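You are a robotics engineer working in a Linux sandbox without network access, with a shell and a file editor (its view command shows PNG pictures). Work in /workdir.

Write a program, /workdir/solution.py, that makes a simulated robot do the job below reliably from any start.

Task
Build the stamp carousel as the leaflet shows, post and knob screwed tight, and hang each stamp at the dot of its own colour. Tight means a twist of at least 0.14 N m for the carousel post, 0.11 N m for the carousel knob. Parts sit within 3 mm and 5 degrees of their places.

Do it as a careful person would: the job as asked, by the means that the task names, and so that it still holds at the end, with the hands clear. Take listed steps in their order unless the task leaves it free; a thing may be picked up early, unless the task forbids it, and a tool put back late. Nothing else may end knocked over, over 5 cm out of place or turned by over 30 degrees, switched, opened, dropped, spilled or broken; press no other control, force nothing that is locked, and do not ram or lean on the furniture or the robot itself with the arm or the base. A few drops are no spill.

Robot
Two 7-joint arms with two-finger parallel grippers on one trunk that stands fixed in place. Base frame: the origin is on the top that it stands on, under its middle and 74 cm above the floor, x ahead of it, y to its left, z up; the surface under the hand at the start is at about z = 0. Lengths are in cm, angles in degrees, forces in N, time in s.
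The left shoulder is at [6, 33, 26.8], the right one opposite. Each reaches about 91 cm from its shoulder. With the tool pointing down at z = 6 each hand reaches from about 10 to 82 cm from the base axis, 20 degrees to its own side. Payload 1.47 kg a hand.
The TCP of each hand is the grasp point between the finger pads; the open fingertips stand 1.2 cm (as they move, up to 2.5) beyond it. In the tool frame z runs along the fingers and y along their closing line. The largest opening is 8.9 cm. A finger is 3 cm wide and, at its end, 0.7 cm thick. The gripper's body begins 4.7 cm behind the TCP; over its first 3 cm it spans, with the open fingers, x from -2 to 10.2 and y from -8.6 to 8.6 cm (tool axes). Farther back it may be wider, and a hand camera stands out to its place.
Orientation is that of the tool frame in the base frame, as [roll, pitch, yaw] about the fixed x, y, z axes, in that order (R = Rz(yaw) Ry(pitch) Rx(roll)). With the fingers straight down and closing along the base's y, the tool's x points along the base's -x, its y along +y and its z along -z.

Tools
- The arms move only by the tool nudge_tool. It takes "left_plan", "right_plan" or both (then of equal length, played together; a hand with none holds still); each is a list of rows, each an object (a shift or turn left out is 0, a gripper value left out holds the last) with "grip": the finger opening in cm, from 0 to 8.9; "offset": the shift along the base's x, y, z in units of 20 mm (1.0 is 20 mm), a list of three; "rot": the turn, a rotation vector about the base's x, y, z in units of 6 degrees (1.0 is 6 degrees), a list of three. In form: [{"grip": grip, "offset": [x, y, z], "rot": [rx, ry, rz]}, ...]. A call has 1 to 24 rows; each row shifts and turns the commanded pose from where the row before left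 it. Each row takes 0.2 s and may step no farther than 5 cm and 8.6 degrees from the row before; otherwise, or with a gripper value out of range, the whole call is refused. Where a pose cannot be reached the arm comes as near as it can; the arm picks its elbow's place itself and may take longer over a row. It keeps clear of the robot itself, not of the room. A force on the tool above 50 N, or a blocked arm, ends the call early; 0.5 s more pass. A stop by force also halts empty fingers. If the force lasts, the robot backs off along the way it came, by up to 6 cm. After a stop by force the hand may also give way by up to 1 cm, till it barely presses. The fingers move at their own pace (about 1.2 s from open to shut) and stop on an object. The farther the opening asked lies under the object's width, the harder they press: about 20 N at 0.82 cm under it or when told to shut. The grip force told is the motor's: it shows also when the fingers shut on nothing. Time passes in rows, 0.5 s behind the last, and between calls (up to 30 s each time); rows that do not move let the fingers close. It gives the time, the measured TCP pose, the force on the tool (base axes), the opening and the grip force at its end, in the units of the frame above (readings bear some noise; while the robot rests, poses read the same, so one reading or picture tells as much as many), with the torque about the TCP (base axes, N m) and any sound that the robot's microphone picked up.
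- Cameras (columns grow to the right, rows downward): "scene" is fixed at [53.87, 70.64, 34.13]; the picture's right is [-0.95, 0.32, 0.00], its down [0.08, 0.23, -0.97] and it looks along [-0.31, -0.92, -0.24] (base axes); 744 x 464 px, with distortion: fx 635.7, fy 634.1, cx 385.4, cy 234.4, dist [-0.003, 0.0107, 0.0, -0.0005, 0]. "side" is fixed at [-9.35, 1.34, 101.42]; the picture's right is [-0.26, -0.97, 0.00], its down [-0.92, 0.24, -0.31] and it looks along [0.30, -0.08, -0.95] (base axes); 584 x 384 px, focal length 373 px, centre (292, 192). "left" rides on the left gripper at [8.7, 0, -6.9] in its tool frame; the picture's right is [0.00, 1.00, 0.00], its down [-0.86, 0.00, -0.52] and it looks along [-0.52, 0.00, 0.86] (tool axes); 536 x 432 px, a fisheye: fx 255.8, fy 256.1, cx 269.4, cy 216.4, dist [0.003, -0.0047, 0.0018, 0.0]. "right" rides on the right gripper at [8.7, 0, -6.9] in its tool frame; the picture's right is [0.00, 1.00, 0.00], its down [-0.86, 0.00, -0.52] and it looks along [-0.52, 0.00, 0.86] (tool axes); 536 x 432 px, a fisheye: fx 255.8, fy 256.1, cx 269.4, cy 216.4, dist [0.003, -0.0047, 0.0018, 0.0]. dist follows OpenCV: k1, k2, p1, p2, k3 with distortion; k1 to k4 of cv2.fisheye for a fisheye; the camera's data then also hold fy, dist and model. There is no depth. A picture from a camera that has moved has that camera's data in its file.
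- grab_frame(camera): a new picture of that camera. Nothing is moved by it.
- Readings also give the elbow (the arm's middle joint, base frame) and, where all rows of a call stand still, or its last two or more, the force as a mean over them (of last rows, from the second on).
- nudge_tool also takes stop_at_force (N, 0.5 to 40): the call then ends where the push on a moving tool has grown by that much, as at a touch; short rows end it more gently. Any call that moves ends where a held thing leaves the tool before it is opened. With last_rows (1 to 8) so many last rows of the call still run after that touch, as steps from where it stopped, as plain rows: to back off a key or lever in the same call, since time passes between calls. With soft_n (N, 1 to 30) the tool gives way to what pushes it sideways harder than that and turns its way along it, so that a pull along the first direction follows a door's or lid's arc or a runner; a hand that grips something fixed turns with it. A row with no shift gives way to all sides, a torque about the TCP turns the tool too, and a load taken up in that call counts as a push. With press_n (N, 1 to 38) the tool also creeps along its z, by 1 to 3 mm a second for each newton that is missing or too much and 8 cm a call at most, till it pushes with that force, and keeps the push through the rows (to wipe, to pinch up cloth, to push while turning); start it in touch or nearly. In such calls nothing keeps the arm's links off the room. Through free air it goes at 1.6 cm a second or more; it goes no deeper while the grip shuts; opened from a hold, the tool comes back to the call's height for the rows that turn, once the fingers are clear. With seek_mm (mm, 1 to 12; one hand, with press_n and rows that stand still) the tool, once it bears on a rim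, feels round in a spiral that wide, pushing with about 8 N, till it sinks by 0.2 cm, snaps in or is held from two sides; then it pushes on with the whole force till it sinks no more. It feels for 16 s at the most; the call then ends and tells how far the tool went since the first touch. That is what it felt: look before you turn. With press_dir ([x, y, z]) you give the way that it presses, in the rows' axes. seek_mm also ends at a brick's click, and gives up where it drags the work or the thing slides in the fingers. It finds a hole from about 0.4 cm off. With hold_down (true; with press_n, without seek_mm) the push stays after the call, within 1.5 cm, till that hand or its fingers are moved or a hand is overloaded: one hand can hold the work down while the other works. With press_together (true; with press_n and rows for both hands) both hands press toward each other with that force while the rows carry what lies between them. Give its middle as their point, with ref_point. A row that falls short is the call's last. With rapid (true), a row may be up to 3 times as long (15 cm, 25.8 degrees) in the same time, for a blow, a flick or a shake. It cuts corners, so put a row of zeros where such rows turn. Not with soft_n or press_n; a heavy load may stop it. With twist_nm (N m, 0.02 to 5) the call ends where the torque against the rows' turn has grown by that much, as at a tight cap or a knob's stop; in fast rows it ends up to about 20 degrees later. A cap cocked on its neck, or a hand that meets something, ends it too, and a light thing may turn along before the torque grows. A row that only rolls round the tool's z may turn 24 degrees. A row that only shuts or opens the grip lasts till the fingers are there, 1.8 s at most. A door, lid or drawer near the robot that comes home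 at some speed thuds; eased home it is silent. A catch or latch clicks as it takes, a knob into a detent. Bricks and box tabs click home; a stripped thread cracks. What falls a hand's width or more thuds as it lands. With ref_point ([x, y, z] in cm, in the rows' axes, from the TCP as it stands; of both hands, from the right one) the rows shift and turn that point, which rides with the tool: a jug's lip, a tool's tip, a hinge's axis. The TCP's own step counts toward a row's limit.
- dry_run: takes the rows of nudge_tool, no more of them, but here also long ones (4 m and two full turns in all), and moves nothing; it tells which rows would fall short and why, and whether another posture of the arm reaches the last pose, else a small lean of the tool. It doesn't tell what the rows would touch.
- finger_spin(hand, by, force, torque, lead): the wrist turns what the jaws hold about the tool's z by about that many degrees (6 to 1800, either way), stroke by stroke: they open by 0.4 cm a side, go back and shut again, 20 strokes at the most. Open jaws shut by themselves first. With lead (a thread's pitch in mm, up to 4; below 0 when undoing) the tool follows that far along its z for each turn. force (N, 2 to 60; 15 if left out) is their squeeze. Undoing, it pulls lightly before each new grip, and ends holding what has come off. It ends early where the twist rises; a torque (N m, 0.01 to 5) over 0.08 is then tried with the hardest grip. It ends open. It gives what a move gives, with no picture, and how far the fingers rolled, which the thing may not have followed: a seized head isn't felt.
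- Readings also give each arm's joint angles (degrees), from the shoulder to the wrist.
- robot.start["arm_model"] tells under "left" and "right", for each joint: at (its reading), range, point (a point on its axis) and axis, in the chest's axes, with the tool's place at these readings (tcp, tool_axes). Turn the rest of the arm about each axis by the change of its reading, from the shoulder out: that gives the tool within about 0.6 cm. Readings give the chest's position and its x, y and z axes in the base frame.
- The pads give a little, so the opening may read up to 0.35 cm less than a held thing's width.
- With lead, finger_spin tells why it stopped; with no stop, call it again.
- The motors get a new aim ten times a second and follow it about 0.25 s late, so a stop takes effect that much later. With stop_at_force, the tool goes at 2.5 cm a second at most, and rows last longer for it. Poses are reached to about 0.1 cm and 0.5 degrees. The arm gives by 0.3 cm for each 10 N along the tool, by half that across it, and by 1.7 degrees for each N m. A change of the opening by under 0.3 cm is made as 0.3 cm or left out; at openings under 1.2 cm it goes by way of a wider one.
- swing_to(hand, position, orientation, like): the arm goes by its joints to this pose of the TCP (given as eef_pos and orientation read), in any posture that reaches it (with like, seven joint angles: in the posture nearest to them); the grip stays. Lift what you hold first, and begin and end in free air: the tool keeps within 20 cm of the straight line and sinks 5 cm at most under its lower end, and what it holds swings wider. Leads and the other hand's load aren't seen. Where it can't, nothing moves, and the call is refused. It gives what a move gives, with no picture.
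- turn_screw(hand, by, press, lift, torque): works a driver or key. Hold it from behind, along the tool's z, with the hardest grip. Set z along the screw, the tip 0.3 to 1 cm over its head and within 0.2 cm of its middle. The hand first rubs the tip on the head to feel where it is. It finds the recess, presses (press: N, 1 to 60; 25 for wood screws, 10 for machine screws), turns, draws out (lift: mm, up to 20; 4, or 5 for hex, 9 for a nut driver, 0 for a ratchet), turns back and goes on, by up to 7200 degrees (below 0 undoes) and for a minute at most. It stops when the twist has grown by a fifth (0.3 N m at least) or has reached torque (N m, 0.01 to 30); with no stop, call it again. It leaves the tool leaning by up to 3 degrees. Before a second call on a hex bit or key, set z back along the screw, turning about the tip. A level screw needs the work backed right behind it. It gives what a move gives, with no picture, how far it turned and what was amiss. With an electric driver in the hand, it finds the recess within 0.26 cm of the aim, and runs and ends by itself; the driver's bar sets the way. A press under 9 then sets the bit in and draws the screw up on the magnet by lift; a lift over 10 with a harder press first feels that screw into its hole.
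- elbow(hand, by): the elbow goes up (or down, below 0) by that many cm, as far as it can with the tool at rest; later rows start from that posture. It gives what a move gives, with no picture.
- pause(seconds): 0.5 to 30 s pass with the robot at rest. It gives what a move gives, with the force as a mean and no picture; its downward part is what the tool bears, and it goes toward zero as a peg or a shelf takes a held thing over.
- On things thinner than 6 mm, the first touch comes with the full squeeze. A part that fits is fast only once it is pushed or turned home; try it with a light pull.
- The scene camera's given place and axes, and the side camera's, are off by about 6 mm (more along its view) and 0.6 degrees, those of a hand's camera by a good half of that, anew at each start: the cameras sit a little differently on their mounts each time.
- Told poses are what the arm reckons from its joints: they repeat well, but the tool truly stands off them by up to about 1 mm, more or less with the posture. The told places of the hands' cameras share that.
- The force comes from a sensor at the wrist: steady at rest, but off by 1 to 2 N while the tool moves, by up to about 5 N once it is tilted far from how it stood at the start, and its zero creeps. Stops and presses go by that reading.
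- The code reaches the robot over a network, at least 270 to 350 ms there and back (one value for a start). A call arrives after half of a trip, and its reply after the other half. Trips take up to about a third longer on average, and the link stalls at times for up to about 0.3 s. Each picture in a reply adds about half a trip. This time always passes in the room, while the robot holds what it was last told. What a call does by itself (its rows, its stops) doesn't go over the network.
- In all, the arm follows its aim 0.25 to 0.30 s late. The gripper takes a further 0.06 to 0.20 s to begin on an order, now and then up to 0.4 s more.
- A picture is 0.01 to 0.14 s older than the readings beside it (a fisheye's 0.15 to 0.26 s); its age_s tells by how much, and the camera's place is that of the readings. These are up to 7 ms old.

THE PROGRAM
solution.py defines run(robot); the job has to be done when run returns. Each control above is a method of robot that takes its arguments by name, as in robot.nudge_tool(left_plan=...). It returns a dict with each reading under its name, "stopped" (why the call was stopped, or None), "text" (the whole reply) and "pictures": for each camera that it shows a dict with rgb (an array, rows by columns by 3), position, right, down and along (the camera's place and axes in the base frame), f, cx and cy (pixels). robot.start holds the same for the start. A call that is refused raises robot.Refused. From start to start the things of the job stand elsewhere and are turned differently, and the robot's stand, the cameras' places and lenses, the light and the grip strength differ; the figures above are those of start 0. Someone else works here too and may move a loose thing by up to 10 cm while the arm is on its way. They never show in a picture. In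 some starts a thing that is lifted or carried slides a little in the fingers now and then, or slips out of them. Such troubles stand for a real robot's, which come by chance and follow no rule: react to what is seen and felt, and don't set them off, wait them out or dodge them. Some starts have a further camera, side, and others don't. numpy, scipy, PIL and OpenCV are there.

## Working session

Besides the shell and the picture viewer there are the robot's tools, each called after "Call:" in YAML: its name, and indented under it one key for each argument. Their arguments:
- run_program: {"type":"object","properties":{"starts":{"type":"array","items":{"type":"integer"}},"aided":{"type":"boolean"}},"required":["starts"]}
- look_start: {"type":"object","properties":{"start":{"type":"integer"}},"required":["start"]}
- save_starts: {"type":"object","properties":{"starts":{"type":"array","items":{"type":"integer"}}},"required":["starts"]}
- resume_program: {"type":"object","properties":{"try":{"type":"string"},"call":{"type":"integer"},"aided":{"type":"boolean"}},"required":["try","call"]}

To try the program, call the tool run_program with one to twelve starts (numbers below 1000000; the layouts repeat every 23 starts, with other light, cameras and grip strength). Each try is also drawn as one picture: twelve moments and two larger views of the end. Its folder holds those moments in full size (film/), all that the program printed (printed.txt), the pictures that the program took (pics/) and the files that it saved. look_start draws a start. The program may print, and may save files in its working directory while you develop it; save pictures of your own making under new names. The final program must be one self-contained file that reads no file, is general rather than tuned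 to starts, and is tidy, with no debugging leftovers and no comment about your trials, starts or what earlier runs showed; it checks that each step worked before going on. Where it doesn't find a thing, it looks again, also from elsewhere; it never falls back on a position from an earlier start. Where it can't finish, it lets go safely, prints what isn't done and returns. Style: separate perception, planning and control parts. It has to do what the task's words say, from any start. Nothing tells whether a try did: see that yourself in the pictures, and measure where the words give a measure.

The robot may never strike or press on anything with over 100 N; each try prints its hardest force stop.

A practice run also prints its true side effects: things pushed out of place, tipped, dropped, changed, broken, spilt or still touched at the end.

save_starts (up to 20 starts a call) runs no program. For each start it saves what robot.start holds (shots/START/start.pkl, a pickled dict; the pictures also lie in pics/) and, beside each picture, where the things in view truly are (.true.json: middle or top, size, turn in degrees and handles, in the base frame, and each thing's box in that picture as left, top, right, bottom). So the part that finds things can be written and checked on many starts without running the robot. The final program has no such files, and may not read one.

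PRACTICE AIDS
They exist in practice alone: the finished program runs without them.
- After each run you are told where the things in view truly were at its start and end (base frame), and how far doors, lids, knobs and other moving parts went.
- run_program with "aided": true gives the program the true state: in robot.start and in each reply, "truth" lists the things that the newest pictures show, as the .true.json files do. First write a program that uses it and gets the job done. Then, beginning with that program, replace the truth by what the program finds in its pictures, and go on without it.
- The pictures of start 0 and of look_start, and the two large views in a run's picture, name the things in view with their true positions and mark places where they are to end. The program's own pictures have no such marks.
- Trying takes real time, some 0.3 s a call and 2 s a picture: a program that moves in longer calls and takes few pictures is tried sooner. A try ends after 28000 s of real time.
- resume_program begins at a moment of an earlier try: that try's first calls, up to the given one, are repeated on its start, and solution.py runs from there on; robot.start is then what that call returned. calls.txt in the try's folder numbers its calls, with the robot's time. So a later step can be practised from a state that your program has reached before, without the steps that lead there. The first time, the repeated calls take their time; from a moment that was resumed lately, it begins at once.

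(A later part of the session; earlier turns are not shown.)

```bash
cd /workdir && cat src/60_arm* src/62_hand* dev/pv.py
```

```text
# =============================================================================
# Control
# =============================================================================

class Dropped(Trouble):
    """The held part left the fingers."""


class Arm:
    """One arm: its latest readings, the pose that it was last told, and its plain moves."""
    ROW_SHIFT, ROW_TURN, MOST_ROWS = 2.0, 6.0, 24

    def __init__(self, robot, side):
        self.robot, self.side, self.reading = robot, side, robot.start
        self.chain = Chain(robot.start["arm_model"][side], np.array(robot.start["chest position"], float))
        self.aim = self.pose
        self.held_width, self.shunned = None, []

    def _read(self, name):
        return np.array(self.reading[f"{self.side}_{name}"], float)

    @property
    def pose(self):
        angles = Rotation.from_euler("xyz", self._read("orientation"), degrees=True)
        return Pose(self._read("eef_pos"), angles.as_matrix())

    @property
    def joints(self):
        return self._read("joint angles")

    @property
    def gap(self):
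        return round(float(self._read("finger_gap")), 1)

    @property
    def force(self):
        return self._read("contact_force")

    @property
    def moment(self):
        return self._read("moment")

    def spheres(self, hand=True):
        tool = hand_spheres(self.gap)
        links, centres = self.chain.bodies(self.joints, tool)
        links = np.column_stack([links[0], self.chain.spheres[:, 3]])
        if not hand:
            return links[self.chain.sphere_link < 6]
        return np.vstack([links, np.column_stack([centres[0], tool[:, 3]])])

    def _call(self, control, **arguments):
        """Run one control and return why it stopped, or an empty string."""
        self.reading = getattr(self.robot, control)(**arguments)
        stopped = self.reading["stopped"] or ""
        if self.held_width and (self.gap < self.held_width - 0.6 or "left the tool" in stopped):
            self.held_width, self.aim = None, self.pose
            raise Dropped("the part slipped out of the fingers")
        return stopped

    def _rows(self, rows, **options):
        return self._call("nudge_tool", **{f"{self.side}_plan": rows}, **options)

    def swing(self, posture, splits=3):
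        """Go to the posture by the joints and tell whether the robot would; a refused swing is cut in two."""
        start, goal = self.joints, self.chain.pose(posture)
        angles = Rotation.from_matrix(goal.rot).as_euler("xyz", degrees=True)
        try:
            stopped = self._call("swing_to", hand=self.side, position=goal.pos.tolist(),
                                 orientation=angles.tolist(), like=posture.tolist())
        except self.robot.Refused:
            return splits > 0 and self.swing((start + posture) / 2, splits - 1) and self.swing(posture, splits - 1)
        self.aim = self.pose if stopped else goal
        if stopped and "left the tool" not in stopped:
            raise Trouble(f"a swing ended early: {stopped}")
        return not stopped or self.swing(posture, splits)

    def move(self, goal, step=1.5, touch=None):
        """Go straight to the goal. With touch, stop at that force and tell whether it was felt."""
        start = self.aim
        shift, rotation = goal.pos - start.pos, rotvec(goal.rot @ start.rot.T)
        count = int(max(1, np.ceil(norm(shift) / step), np.ceil(norm(rotation) / self.ROW_TURN)))
        if count > self.MOST_ROWS:
            return self.move(start.toward(goal, 0.5), step, touch) or self.move(goal, step, touch)
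        row = {"offset": (shift / count / self.ROW_SHIFT).tolist(), "rot": (rotation / count / self.ROW_TURN).tolist()}
        stopped = self._rows([row] * count, **({"stop_at_force": touch} if touch else {}))
        self.aim = self.pose if stopped else goal
        if "left the tool" in stopped:
            return self.move(goal, step, touch)
        if "as was asked" in stopped:
            self.aim = start.toward(goal, np.clip((self.pose.pos - start.pos) @ shift / (shift @ shift + 1e-9), 0, 1))
        elif stopped or pose_distance(self.pose, goal) > 1.0:
            self.aim = self.pose
            self.shunned += [] if "passed its limit" in stopped else [goal]
            raise Trouble(f"a move ended early: {stopped or 'it fell short'}")
        return bool(stopped)

    def settle(self, goal, tolerance=0.05):
        """Go to the goal, and take out what is left between it and the tool's pose."""
        self.move(goal)
        for _ in range(2):
            if norm(goal.pos - self.pose.pos) > tolerance:
                self.move(self.aim.shifted(goal.pos - self.pose.pos))

    def seek(self, force):
        """Press down, feeling round for a hole, till the held part sinks no more."""
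        self._rows([{}] * 2, press_n=force, press_dir=[0, 0, -1], seek_mm=3)
        self.aim = self.pose

    def spin(self, angle, lead, torque):
        """Screw down what stands between the fingers. Tells whether it came to its seat, and at that torque."""
        stopped = self._call("finger_spin", hand=self.side, by=angle, lead=lead, torque=torque)
        self.aim = self.pose
        return bool(stopped) or self.reading["fingers rolled"] < angle / 3, "rose to the torque" in stopped

    def open(self, gap):
        self.held_width = None
        if abs(gap - self.gap) > 0.25:
            self._rows([{"grip": gap}])

    def unload(self, gap, axis):
        """Open the fingers, and return the clockwise twist that they gave about the upright through a point.

        It is felt as the change on letting go, since the wrist's sensor is steady only while the tool rests.
        """
        self.rest()
        moment, force = self.moment, self.force
        self.open(gap)
        self.rest()
        return (moment - self.moment + np.cross((self.pose.pos - axis) / 100, force - self.force))[2]

    def shut(self):
        """Shut the fingers and return the width of what they hold."""
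        self._rows([{"grip": 0.0}])
        return self.gap

    def frame(self):
        return self.robot.grab_frame(camera=self.side)["pictures"][self.side]

    def rest(self, seconds=0.5):
        self._call("pause", seconds=seconds)
class NoWay(Trouble):
    """The arm has no free way to do what is asked."""


class Missing(Trouble):
    """Something is not where it was last seen."""


class Hopeless(Trouble):
    """Trying again at once would not help."""


class Hand:
    """An arm with its camera and what it holds, moving among the things on the bench."""

    def __init__(self, arm, other, bench):
        self.arm, self.other, self.bench = arm, other, bench
        self.mount, self.rng = Mount(), np.random.default_rng(0)
        self._load, self.way_out = None, []

    @property
    def load(self):
        """What the fingers hold, in the tool's frame."""
        return self._load if self.arm.held_width else None

    def obstacles(self, ignoring=()):
        return Obstacles(self.bench, np.vstack([fixtures(), self.other.spheres()]), ignoring)

    def planner(self, gap=None, ignoring=(), loaded=False, ease=0.0):
        tool = hand_spheres(gap or self.arm.gap)
        if loaded and self.load:
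            tool = np.vstack([tool, np.pad(self.load.hull, ((0, 0), (0, 1)), constant_values=0.4)])
        return Planner(self.arm.chain, self.obstacles(ignoring), tool, self.rng, ease, self.arm.shunned)

    def withdraw(self):
        """Back out of close quarters."""
        while self.way_out:
            self.arm.move(self.way_out.pop(), step=1.0)

    def go(self, choices):
        """Swing to the first of the choices that there is a way to, and return its tag. For a grasp, open first."""
        self.withdraw()
        failed = []
        for _, posture, tag in choices:
            if len(failed) > 5:
                break
            if sum(joint_distance(posture, other) < 40 for other in failed) < 2:
                gap = tag.opening if isinstance(tag, Grasp) else None
                way = self.planner(gap, loaded=True).way(self.arm.joints, posture)
                if way and gap:
                    self.arm.open(gap)
                if way and all(self.arm.swing(stop) for stop in way):
                    return tag
                failed.append(posture)
        raise NoWay("the arm has no free way there")

    def park(self):
        """Go high up on this hand's own side of the table."""
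        self.withdraw()
        y = 50.0 if self.arm.side == "left" else self.bench.room.walls[0].point[1] + 15
        options = [(inward / 5, [Pose(np.array([x, y - np.sign(y) * inward, 38.0]), tool_rotation(side))], None)
                   for x, inward, side in itertools.product((30, 36), (0, 12), (180, 225, 135))]
        self.go(self.planner(loaded=True).choices(options, self.arm.joints))

    def look(self):
        """Take a picture; what the hand holds is measured in it."""
        self.arm.rest()
        body = np.vstack([fixtures(), self.other.spheres(), self.arm.spheres(hand=False)])
        picture = Picture(self.arm.frame(), self.arm.pose, self.arm.gap, self.mount, body)
        if self.load:
            self._load = fit_in_hand(self.load, picture)
            picture.load = [self.load.at(picture.tool @ self.load.pose)]
        return picture

    def view(self, point, distance, sides, lean=5.0):
        """Look at a point from one of the sides."""
        self.withdraw()
        self.go(self.planner(loaded=True).choices(view_options(point, distance, sides, lean), self.arm.joints, 2))
        return self.look()

    def peek(self):
        """If there is room, take a picture from a little aside, where the hand hides other things, and come back."""
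        here = self.arm.aim
        sides = heading(here.yaw + np.array([90, -90, 135, -135, 180, 45, -45]))
        there, room = self.planner(loaded=True, ease=0.4).roomiest(
            here, [here.shifted(5.5 * side + 3.0 * UP) for side in sides], self.arm.joints)
        if room < 0:
            return []
        self.arm.move(there)
        picture = self.look()
        self.arm.move(here)
        return [picture]

    def close_on(self, thing, grasp):
        """Go in from above and shut the fingers on the thing."""
        above, grip = grasp.approach(thing)
        self.way_out = [above]
        self.arm.move(above.toward(grip, 0.25))
        if self.arm.move(grip, step=0.5, touch=6.0):
            raise Missing(f"the fingers met something on their way to the {thing.shape.name}")
        if abs(self.arm.shut() - grasp.width) > 0.45:
            self.arm.open(grasp.opening)
            raise Missing(f"the fingers did not find the {thing.shape.name}")

    def take(self, thing, grasp):
        """Grip a thing and bring it clear; if it is stuck, leave it."""
        self.close_on(thing, grasp)
        grip, back = self.arm.aim, self.arm.aim.toward(self.way_out[0], 0.5)
        self.bench.forget(thing.shape)
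        self._load, self.arm.held_width = thing.at(grasp.pose.inverse()), self.arm.gap
        for shift in grasp.exit:
            self.way_out = [back.shifted(shift)]
            if self.arm.move(grip.shifted(shift), 1.0, 9.0) and self.arm.move(grip.shifted(shift), 0.3, 9.0):
                self.arm.move(grip, 0.3, 6.0)
                self.release(self.held())
                raise Missing(f"the {thing.shape.name} is stuck")
        self.way_out = []

    def bring(self, pose, step=1.5, touch=None):
        """Move the held part straight to the pose; with touch, tell whether it met something."""
        return self.arm.move(pose @ self.load.pose.inverse(), step, touch)

    def held(self):
        return self.load.at(self.arm.pose @ self.load.pose)

    def lower(self, height, step):
        """Let the held part down to that height, and tell whether it met something on the way."""
        drop = (self.arm.aim @ self.load.pose).pos[2] - height
        return drop > 0 and self.arm.move(self.arm.aim.shifted(-drop * UP), step, 4.0)

    def is_caught(self):
        """Rock the held part just clear of what it rests on, and feel whether it is held from both sides."""
        middle, pushes = self.arm.aim.shifted(0.05 * UP), []
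        side = unit(middle.rot[:, 1] * (1, 1, 0))
        self.arm.move(middle)
        for shift in (0.18, -0.18):
            self.arm.move(middle.shifted(shift * side))
            self.arm.rest()
            pushes.append(self.arm.force @ side)
        self.arm.move(middle)
        return pushes[1] - pushes[0] > 1.5

    def release(self, thing, mounted=False):
        """Let go of the held part, which now rests as the given thing."""
        grasp = Grasp(thing.pose.inverse() @ self.arm.aim, self.arm.gap)
        ways_out = [replace(grasp, slant=slant).approach(thing)[0] for slant in (1.0, 0.4, 0.0)]
        planner = self.planner(grasp.opening, [thing.shape], ease=0.7)
        self.way_out = [planner.roomiest(self.arm.aim, ways_out, self.arm.joints)[0]]
        self.bench.put(thing, mounted)
        self.arm.open(grasp.opening)
import sys; sys.path.insert(0,'/workdir/dev')
import pickle,glob,os,time
from cam import hs,vs,truth,start
from sol import *
np.set_printoptions(precision=2,suppress=True,linewidth=200)
class Fake:
    def __init__(s,start): s.start=start
def folder(n,s=None): return sorted(glob.glob(f'/workdir/runs/{n:03d}_start{"*" if s is None else s}'))[0]
def load(d,mount=None,first=True,only=None):
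    "pictures of a run; each has .call"
    L=pickle.load(open(d+'/log.pkl','rb')); S=L['start']; mount=mount or Mount()
    r,l=Arm(Fake(S),'right'),Arm(Fake(S),'left'); mast=np.vstack([beads(*c,2.0) for c in MAST_CAPSULES])
    files=[f for f in sorted(glob.glob(d+'/pics/*_right.png'),key=lambda f:int(os.path.basename(f).split('_')[0])) if int(os.path.basename(f).split('_')[0])>0]
    out=[]; k=0
    def add(data,i):
        p=Picture(data,r.pose,r.gap,mount,np.vstack([mast,l.spheres(),r.spheres(False)])); p.call=i; out.append(p)
    if first and 'right' in S.get('pictures',{}): add(S['pictures']['right'],0)
    for i,(name,kw,c) in enumerate(L['calls'],1):
        if 'right_eef_pos' in c: r.reading=l.reading=c
        if 'right' in c.get('pictures',{}):
            if only is None or only(i): add(dict(c['pictures']['right'],rgb=cv2.imread(files[k])[...,::-1]),i)
            k+=1
    return out,L
def bgr(pic,gain=170): return np.clip(pic.rgb[...,::-1]*gain,0,255).astype(np.uint8)
def draw(pic,things,others=(),zoom=4,size=None,at=None,gain=170,text=None):
    im=bgr(pic,gain)
    tr=[Trace(t,pic,[o for o in list(things)+list(others) if o is not t],3) for t in things]
    px=np.vstack([t.pixels for t in tr]+[np.zeros((0,2))])
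    if size is None: c=pic.size/2; size=pic.size
    else: c=pic.project(np.array(at,float)) if at is not None else (px.min(0)+px.max(0))/2 if len(px) else pic.size/2
    size=np.broadcast_to(size,2); o=np.round(c-size/2)
    M=np.array([[zoom,0,-o[0]*zoom],[0,zoom,-o[1]*zoom]],float)
    im=cv2.warpAffine(im,M,tuple(int(a*zoom) for a in size),flags=cv2.INTER_CUBIC)
    for t in tr:
        if not len(t.points): continue
        off,w=t.edges(.8)
        for p,k in zip(t.pixels,w): cv2.circle(im,tuple(int(v) for v in (p-o)*zoom*8),9 if zoom>2 else 5,(0,255,0) if k>.4 else (0,0,255),-1,cv2.LINE_AA,3)
    if text is not None: cv2.putText(im,str(text),(4,16),0,.55,(0,255,255),2)
    return im
def sheet(ims,n,name='a'): cv2.imwrite(f'/workdir/v/{name}.png',vs([hs(ims[i:i+n]) for i in range(0,len(ims),n)]))
def true_things(s):
    out={}
    for n,t in truth(s).items():
        x,y,_=t['centre']; z=t['foot_top_z'][0]; c=n.split()[0]
        if 'stamp' in n: out[c]=Thing(next(x for x in DISC_OF if x.name.startswith(c)),Pose.upright(x,y,z,t['yaw']-90))
        else:
            sh={'carousel':FOOT,'spacer':SPACER,'large':LARGE_DISC,'small':SMALL_DISC}[c]; out[sh.name]=Thing(sh,Pose.upright(x,y,z,t['yaw']))
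    return out
SETS=[(19,s) for s in (0,1,2,3,4,5,6,7,8,9,11)]+[(18,15),(18,18)]
def calibrated(n,s):
    m=Mount(); a,b,c=pickle.load(open('/workdir/dev/cal.pkl','rb'))[s]; m.error=Pose(a,b); P,L=load(folder(n,s),m)
    return P,{k:Thing(t.shape,Pose(*c[k])) for k,t in true_things(s).items()}
BY={s.name:s for s in KIT}
def state_at(L,call):
    "things known at a call (from notes)"
    things={}; mounted=set(); mount=Mount(); st=None
    for n in L['notes']:
        if n[0]>call: break
        if n[1]=='state':
            st=n[3]; things={BY[k]:Thing(BY[k],Pose(p,r),0,l) for k,(p,r,l) in st['bench']['things'].items()}; mount.error=Pose(*st['mount']); mounted={BY[k] for k in st['bench']['mounted']}
        elif n[1] in('refit','mounted','stock'): things[BY[n[2]]]=Thing(BY[n[2]],Pose(n[3],n[4]))
    return things,mounted,mount,st
def run_pics(n,s=None,calls=None):
    d=folder(n,s); L=pickle.load(open(d+'/log.pkl','rb')); mount=state_at(L,10**9)[2]
    P,L=load(d,mount,False,(lambda i:i in calls) if calls else None)
    for p in P:
        p.load=[Thing(BY[n[2]],Pose(n[3],n[4])) for n in L['notes'] if n[0]==p.call and n[1]=='hand']
    return P,L
def restore(L,call):
    "a Builder (no robot) as it was after that call"
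    things,mounted,mount,st=state_at(L,call); b=Builder(Fake(L['start'])); B=b.bench; s=st['bench']
    B.things,B.mounted,B.calibrated=things,mounted,True
    B.room=Room(tuple(Line(*w) for w in s['walls']),Line(*s['leaflet']))
    if s['clutter']: B.clutter=Clutter.__new__(Clutter); vars(B.clutter).update(s['clutter'])
    b.hand=b.right; b.hand.mount.error=mount.error; b.stale=False
    c=next(c for _,_,c in L['calls'][call-1::-1] if 'right_eef_pos' in c); b.arm.reading=b.left.arm.reading=c; b.arm.aim=b.arm.pose
    return b
def log(n,s=None): return pickle.load(open(folder(n,s)+'/log.pkl','rb'))
```

```bash
cd /workdir && cat src/20_camera* src/22_room* src/24_fit* src/26_calib*
```

```text
# =============================================================================
# Perception
# =============================================================================

class Mount:
    """How a hand camera truly sits, counted from the place that the robot tells for it."""

    def __init__(self):
        self.error = Pose(np.zeros(3))


class Picture:
    """One picture of a hand camera, with colours scaled so that the bare table reads one."""
    FIELD = 61.0

    def __init__(self, data, tool, gap, mount, body):
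        axes = np.column_stack([data["right"], data["down"], data["along"]])
        self.told = Pose(np.array(data["position"], float), Rotation.from_matrix(axes).as_matrix())
        self.tool, self.gap, self.mount, self.load = tool, gap, mount, []
        self.focal = np.array([data["f"], data.get("fy", data["f"])], float)
        self.centre = np.array([data["cx"], data["cy"]], float)
        self.distortion = np.r_[np.array(data.get("dist", np.zeros(4)), float)[::-1], 1.0]
        self.rgb = cv2.GaussianBlur(np.asarray(data["rgb"], np.float32), (0, 0), 0.7)
        self.size = np.array(self.rgb.shape[1::-1])
        self.depth = self._robot_depth(body)
        self.rgb /= self._table_colour()

    @property
    def camera(self):
        return self.told @ self.mount.error

    def _robot_depth(self, body):
        """For each pixel, how far one sees before the robot's body is in the way."""
        depth = np.full(self.size[::-1], 1e3, np.float32)
        eye, ring = self.camera.pos, heading(np.arange(0, 360, 30))
        for *centre, radius in body[np.argsort(-norm(body[:, :3] - eye))]:
            ray = centre - eye
            if norm(ray) > radius + 1 and angle_between(ray, self.camera.axis) < 100:
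                facing = Rotation.align_vectors([ray], [UP])[0].as_matrix()
                rim = centre + ring @ facing.T * radius / np.sqrt(1 - (radius / norm(ray)) ** 2)
                cv2.fillPoly(depth, [np.round(self.project(rim)).astype(np.int32)], float(norm(ray) - radius / 2))
        return depth

    def _table_colour(self):
        """The commonest light colour where the picture may show the table."""
        spots = grid(np.arange(0, 52, 1.0), np.arange(-90, 40, 1.0)).reshape(-1, 3)
        spots = spots[np.argsort(norm(spots - self.camera.pos))]
        colours = self.colours(spots[self.shows(spots)][:2500])
        if len(colours) < 50:
            colours = self.rgb[::8, ::8].reshape(-1, 3)
        light = colours.sum(1)
        return np.median(colours[light >= np.percentile(light, 40)], 0).clip(8)

    def project(self, points, camera=None):
        local = (camera or self.camera).inverse()(points)
        aside = norm(local[..., :2]) + 1e-9
        angle = np.arctan2(aside, local[..., 2])
        stretch = angle * np.polyval(self.distortion, angle ** 2) / aside
        return local[..., :2] * stretch[..., None] * self.focal + self.centre

    def covers(self, pixels, border=3):
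        inside = ((pixels > border) & (pixels < self.size - 1 - border)).all(-1)
        return inside & (norm((pixels - self.centre) / self.focal) < np.radians(self.FIELD))

    def sample(self, pixels, layer=None):
        layer = self.rgb if layer is None else layer
        flat = pixels.reshape(-1, 2).astype(np.float32)
        rows = np.resize(flat, (len(flat) // 1024 + 1, 1024, 2))
        values = cv2.remap(layer, rows, None, cv2.INTER_LINEAR, borderMode=cv2.BORDER_REPLICATE)
        return values.reshape(-1, *layer.shape[2:])[:len(flat)].reshape(*pixels.shape[:-1], *layer.shape[2:])

    def colours(self, points):
        return self.sample(self.project(points))

    def shows(self, points, things=(), through=()):
        """Which points are in the picture and behind neither the robot, its load nor the things.

        The solids named in through hide nothing.
        """
        eye, pixels = self.camera.pos, self.project(points)
        seen = self.covers(pixels)
        column, row = pixels[seen].astype(int).T
        seen[seen] = norm(points[seen] - eye) < self.depth[row, column]
        for solids, pose in [(hand_solids(self.gap), self.tool @ HAND_PLAN)] + [
                (thing.shape.solids, thing.pose) for thing in [*self.load, *things]]:
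            local = pose.inverse()
            for solid in solids:
                if solid not in through:
                    seen[seen] = ~solid.hides(local(points[seen]), local(eye))
        return seen
@dataclass(frozen=True)
class Line:
    """A straight line on the table: a point on it, and the azimuth of its free side."""
    point: np.ndarray
    facing: float

    def distance(self, points):
        return (points - self.point) @ heading(self.facing)


@dataclass(frozen=True)
class Room:
    """The wall on the right and the leaflet, which leans back from its lower edge to the rear wall."""
    walls: tuple
    leaflet: Line = Line(np.array([47.0, 0.0, 0.0]), 180.0)
    SLOPE = np.radians(60.0)
    DEPTH = 15.0

    @staticmethod
    def around(body):
        """The tightest room that the robot could stand in as it does."""
        walls = []
        for facing in (80.0, 100.0):
            reach = (body[:, :3] @ heading(facing) - body[:, 3]).min() - 2.5
            walls.append(Line(reach * heading(facing), facing))
        return Room(tuple(walls))

    def distance(self, points):
        ahead, z = self.leaflet.distance(points), points[..., 2]
        return np.minimum.reduce([ahead * np.sin(self.SLOPE) + z * np.cos(self.SLOPE), ahead + self.DEPTH,
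                                  HEADROOM - z, *(wall.distance(points) for wall in self.walls)])


def find_wall(pictures):
    """The nearest long straight edge on the right of the table, or None."""
    cell, depth, frame = 0.25, 60.0, Pose.upright(25.0, -38.0, yaw=-90.0)
    sideways = np.arange(-27, 27, 0.75)
    points = frame(grid(np.arange(-6, depth + 6, cell), sideways))
    total, count = np.zeros(points.shape[:2]), np.zeros(points.shape[:2])
    for picture in pictures:
        pixels = picture.project(points)
        step = 1.5 * unit(picture.project(points + (0, 0.1, 0)) - pixels)
        near, far = picture.sample(pixels + step), picture.sample(pixels - step)
        contrast = norm(near - far) / (norm(near + far) / 2 + 0.4)
        seen = picture.shows(points)
        total += seen * ndimage.maximum_filter1d(seen * contrast ** 2 / (contrast ** 2 + 0.06 ** 2), 3, 0)
        count += seen
    offsets, angles = np.arange(0, depth, cell), np.arange(-12, 12.1, 0.5)
    rows = np.round((6 + offsets[:, None, None] + np.tan(np.radians(angles))[:, None] * sideways) / cell)
    cells = rows.astype(int).clip(0, len(points) - 1), np.arange(len(sideways))
    score = total[cells].sum(-1) / count[cells].sum(-1).clip(0.4 * len(sideways))
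    score -= ndimage.minimum_filter1d(score, int(5 / cell), 0)
    best = score.max(1)
    peaks = (best == ndimage.maximum_filter1d(best, int(4 / cell))) & (best > max(0.3, 0.6 * best.max()))
    if not peaks.any():
        return None
    first = peaks.argmax()
    return Line(frame((offsets[first], 0, 0)), 90.0 - angles[score[first].argmax()])


def find_leaflet(pictures, wall):
    """The leaflet's lower edge: where its print looks the same from every place. None if nowhere."""
    sideways, upward, _ = np.moveaxis(grid(np.arange(-18, 18, 0.5), np.arange(3, 22, 0.5)), -1, 0)[..., None]
    best, best_agreement = None, 0.6
    for ahead in np.arange(18, 42, 0.5):
        point, seen = wall.point + 36 * heading(wall.facing) + ahead * heading(wall.facing - 90), None
        for facing in wall.facing + 90 + np.array([0, -2, 2, -4, 4]):
            slope = UP * np.sin(Room.SLOPE) - heading(facing) * np.cos(Room.SLOPE)
            points = point + sideways * heading(facing + 90) + upward * slope
            seen = np.array([picture.shows(points) for picture in pictures]) if seen is None else seen
            grey = np.array([picture.sample(picture.project(points)).mean(-1) for picture in pictures])
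            detail = ndimage.gaussian_filter(grey, (0, 0.8, 0.8)) - ndimage.gaussian_filter(grey, (0, 3, 3))
            detail = detail.clip(-0.1, 0.1) * seen
            power = (detail ** 2).sum(0)
            agreement = (detail.sum(0) ** 2 - power).sum() / (((seen.sum(0) - 1) * power).sum() + 1.0)
            if agreement > best_agreement:
                best, best_agreement = Line(point, facing), agreement
    return best
@dataclass(frozen=True)
class Thing:
    """A shape at a pose.

    support is the share of its outline that pictures bore out, and label is the weight of what
    has been seen of a stamp's label facing the way that the pose says.
    """
    shape: Shape
    pose: Pose
    support: float = 0.0
    label: float = 0.0

    def at(self, pose):
        return replace(self, pose=pose)

    @property
    def middle(self):
        return self.pose(self.shape.height / 2 * UP)

    @property
    def hull(self):
        return self.pose(self.shape.hull)

    @property
    def handles(self):
        return [self.shape.handle, self.shape.handle.by_the_tips()] if self.stands else self.shape.side_handles

    @property
    def stands(self):
        return self.pose.tilt < 20


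class Trace:
    """The outline of a thing as one picture should show it, and the edges that lie near it."""
    FAINT = 0.035

    def __init__(self, thing, picture, others, reach):
        eye = picture.camera.pos
        points, normals = thing.shape.outline(thing.pose.inverse()(eye))
        points, normals = thing.pose(points), normals @ thing.pose.rot.T
        seen = picture.shows(points + 0.06 * normals, [thing]) & picture.shows(points, others)
        self.picture, self.points, normals = picture, points[seen], normals[seen]
        self.pixels = picture.project(self.points)
        along = unit(picture.project(self.points + 0.02 * unit(np.cross(normals, eye - self.points))) - self.pixels)
        self.normals = along[:, ::-1] * (1, -1)
        self.reach = int(np.ceil(reach)) + 1
        steps = np.arange(-self.reach - 1, self.reach + 2)[:, None, None]
        strip = picture.sample(self.pixels[:, None, None] + steps * self.normals[:, None, None]
                               + np.array([-1.2, 0, 1.2])[:, None] * along[:, None, None])
        line = strip.mean(2)
        self.slope = norm(line[:, 2:] - line[:, :-2]) / 2
        askew = norm(strip[:, 1:-1, 2] - strip[:, 1:-1, 0]) / 2.4
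        contrast = (self.slope - 0.6 * askew).clip(0) / (line[:, 1:-1].mean(2) + 0.25)
        self.strength = contrast ** 2 / (contrast ** 2 + self.FAINT ** 2)

    def shifts(self, moved, camera=None):
        """How far the outline would move across itself, in pixels."""
        return ((self.picture.project(moved, camera) - self.pixels) * self.normals).sum(-1)

    def edges(self, doubt):
        """For each point the offset of its likeliest edge, and how much that edge counts."""
        before, here, after = self.slope[:, :-2], self.slope[:, 1:-1], self.slope[:, 2:]
        offsets = (np.arange(1 - self.reach, self.reach)
                   + (0.5 * (before - after) / np.minimum(before - 2 * here + after, -1e-6)).clip(-0.5, 0.5))
        weight = ((here >= before) & (here >= after)) * self.strength[:, 1:-1] * np.exp(-0.5 * (offsets / doubt) ** 2)
        best = (weight * np.sqrt(here)).argmax(1)[:, None]
        return tuple(np.take_along_axis(a, best, 1)[:, 0] for a in (offsets, weight))


def displaced(frame, step):
    """The motion given by a shift and a turn (six numbers) in the frame's own axes."""
    return frame @ Pose(step[:3], Rotation.from_rotvec(step[3:], degrees=True).as_matrix()) @ frame.inverse()


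def sensitivity(traces, frame):
    """Pixels of outline shift for each of the six ways of displacing a thing."""
    steps = 0.01 * np.eye(6)
    return np.vstack([np.column_stack([trace.shifts(displaced(frame, step)(trace.points)) / 0.01 for step in steps])
                      for trace in traces])


def best_vote(traces, jacobian, span, rng):
    """The displacement within the span that lays most of the outline on edges."""
    count = {1: 100, 2: 900, 3: 2500}.get(np.count_nonzero(span), 4000)
    steps = rng.uniform(-1, 1, (count, 6)) * span
    steps[0] = 0
    reach = traces[0].reach
    strength = np.vstack([trace.strength * np.sqrt(trace.slope / ndimage.maximum_filter1d(trace.slope + 1e-6, 5, 1))
                          for trace in traces])
    strength = ndimage.gaussian_filter1d(strength, 0.3 + reach / 14, 1) - 0.5 * ndimage.uniform_filter1d(strength, 9, 1)
    some = rng.permutation(len(strength))[:500]
    offsets = np.round(steps @ jacobian[some].T).astype(int).clip(-reach, reach) + reach
    return steps[strength[some, offsets].mean(1).argmax()]


def fit(thing, pictures, span, frame=None, others=()):
    """Move a thing till its outline lies on the pictures' edges.

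    span tells how far it may be off along and about the three axes of the frame,
    which is the thing's own unless another is given.
    """
    rng, span = np.random.default_rng(0), np.array(span, float)
    frame, total = frame or thing.pose, np.zeros(6)
    reach = 2.0
    for share, doubt in ((0, 0), (1, 0), (0.3, 0), (0, 1.5), (0, 1.0), (0, 0.8), (0, 0.8)):
        traces = [Trace(thing, picture, others, max(reach * share, 3)) for picture in pictures]
        if sum(len(trace.points) for trace in traces) < 12:
            return replace(thing, support=0.0)
        jacobian = sensitivity(traces, frame)
        if doubt:
            offsets, weight = (np.concatenate(column) for column in zip(*(trace.edges(doubt) for trace in traces)))
            prior = np.diag(4 / (span + 1e-6) ** 2)
            step = np.linalg.solve(jacobian.T * weight @ jacobian + prior,
                                   jacobian.T @ (weight * offsets) - prior @ total)
        elif share:
            step = best_vote(traces, jacobian, span * share, rng)
        else:
            reach = min(40.0, np.percentile(norm(jacobian * span), 90))
            continue
        motion = displaced(frame, step)
        thing, frame, total = thing.at(motion @ thing.pose), motion @ frame, total + step
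    return replace(thing, support=float(weight.mean()))
def calibrate(mount, things, pictures, doubts):
    """Adjust the camera's mount together with the places of upright things; returns the things."""
    count, nudges = len(things), [displaced(Pose(np.zeros(3)), step) for step in 0.01 * np.eye(6)]
    for doubt in doubts:
        normal = np.diag(np.r_[np.full(6, 10.0), np.full(3 * count, 0.1)])
        pull = np.zeros(len(normal))
        pull[:6] = -10.0 * np.r_[mount.error.pos, rotvec(mount.error.rot)]
        for k, thing in enumerate(things):
            columns = np.r_[0:6, 6 + 3 * k:9 + 3 * k]
            for picture in pictures:
                trace = Trace(thing, picture, things[:k] + things[k + 1:], 2 * doubt + 1)
                if len(trace.points) > 8:
                    offsets, weight = trace.edges(doubt)
                    jacobian = np.column_stack(
                        [trace.shifts(trace.points, picture.camera @ nudge) / 0.01 for nudge in nudges]
                        + [sensitivity([trace], thing.pose)[:, (0, 1, 5)]])
                    normal[np.ix_(columns, columns)] += jacobian.T * weight @ jacobian
                    pull[columns] += jacobian.T @ (weight * offsets)
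        step = np.linalg.solve(normal, pull)
        mount.error = mount.error @ displaced(Pose(np.zeros(3)), step[:6])
        things = [replace(thing, pose=thing.pose @ Pose.upright(x, y, yaw=yaw))
                  for thing, (x, y, yaw) in zip(things, step[6:].reshape(-1, 3))]
    return things
```

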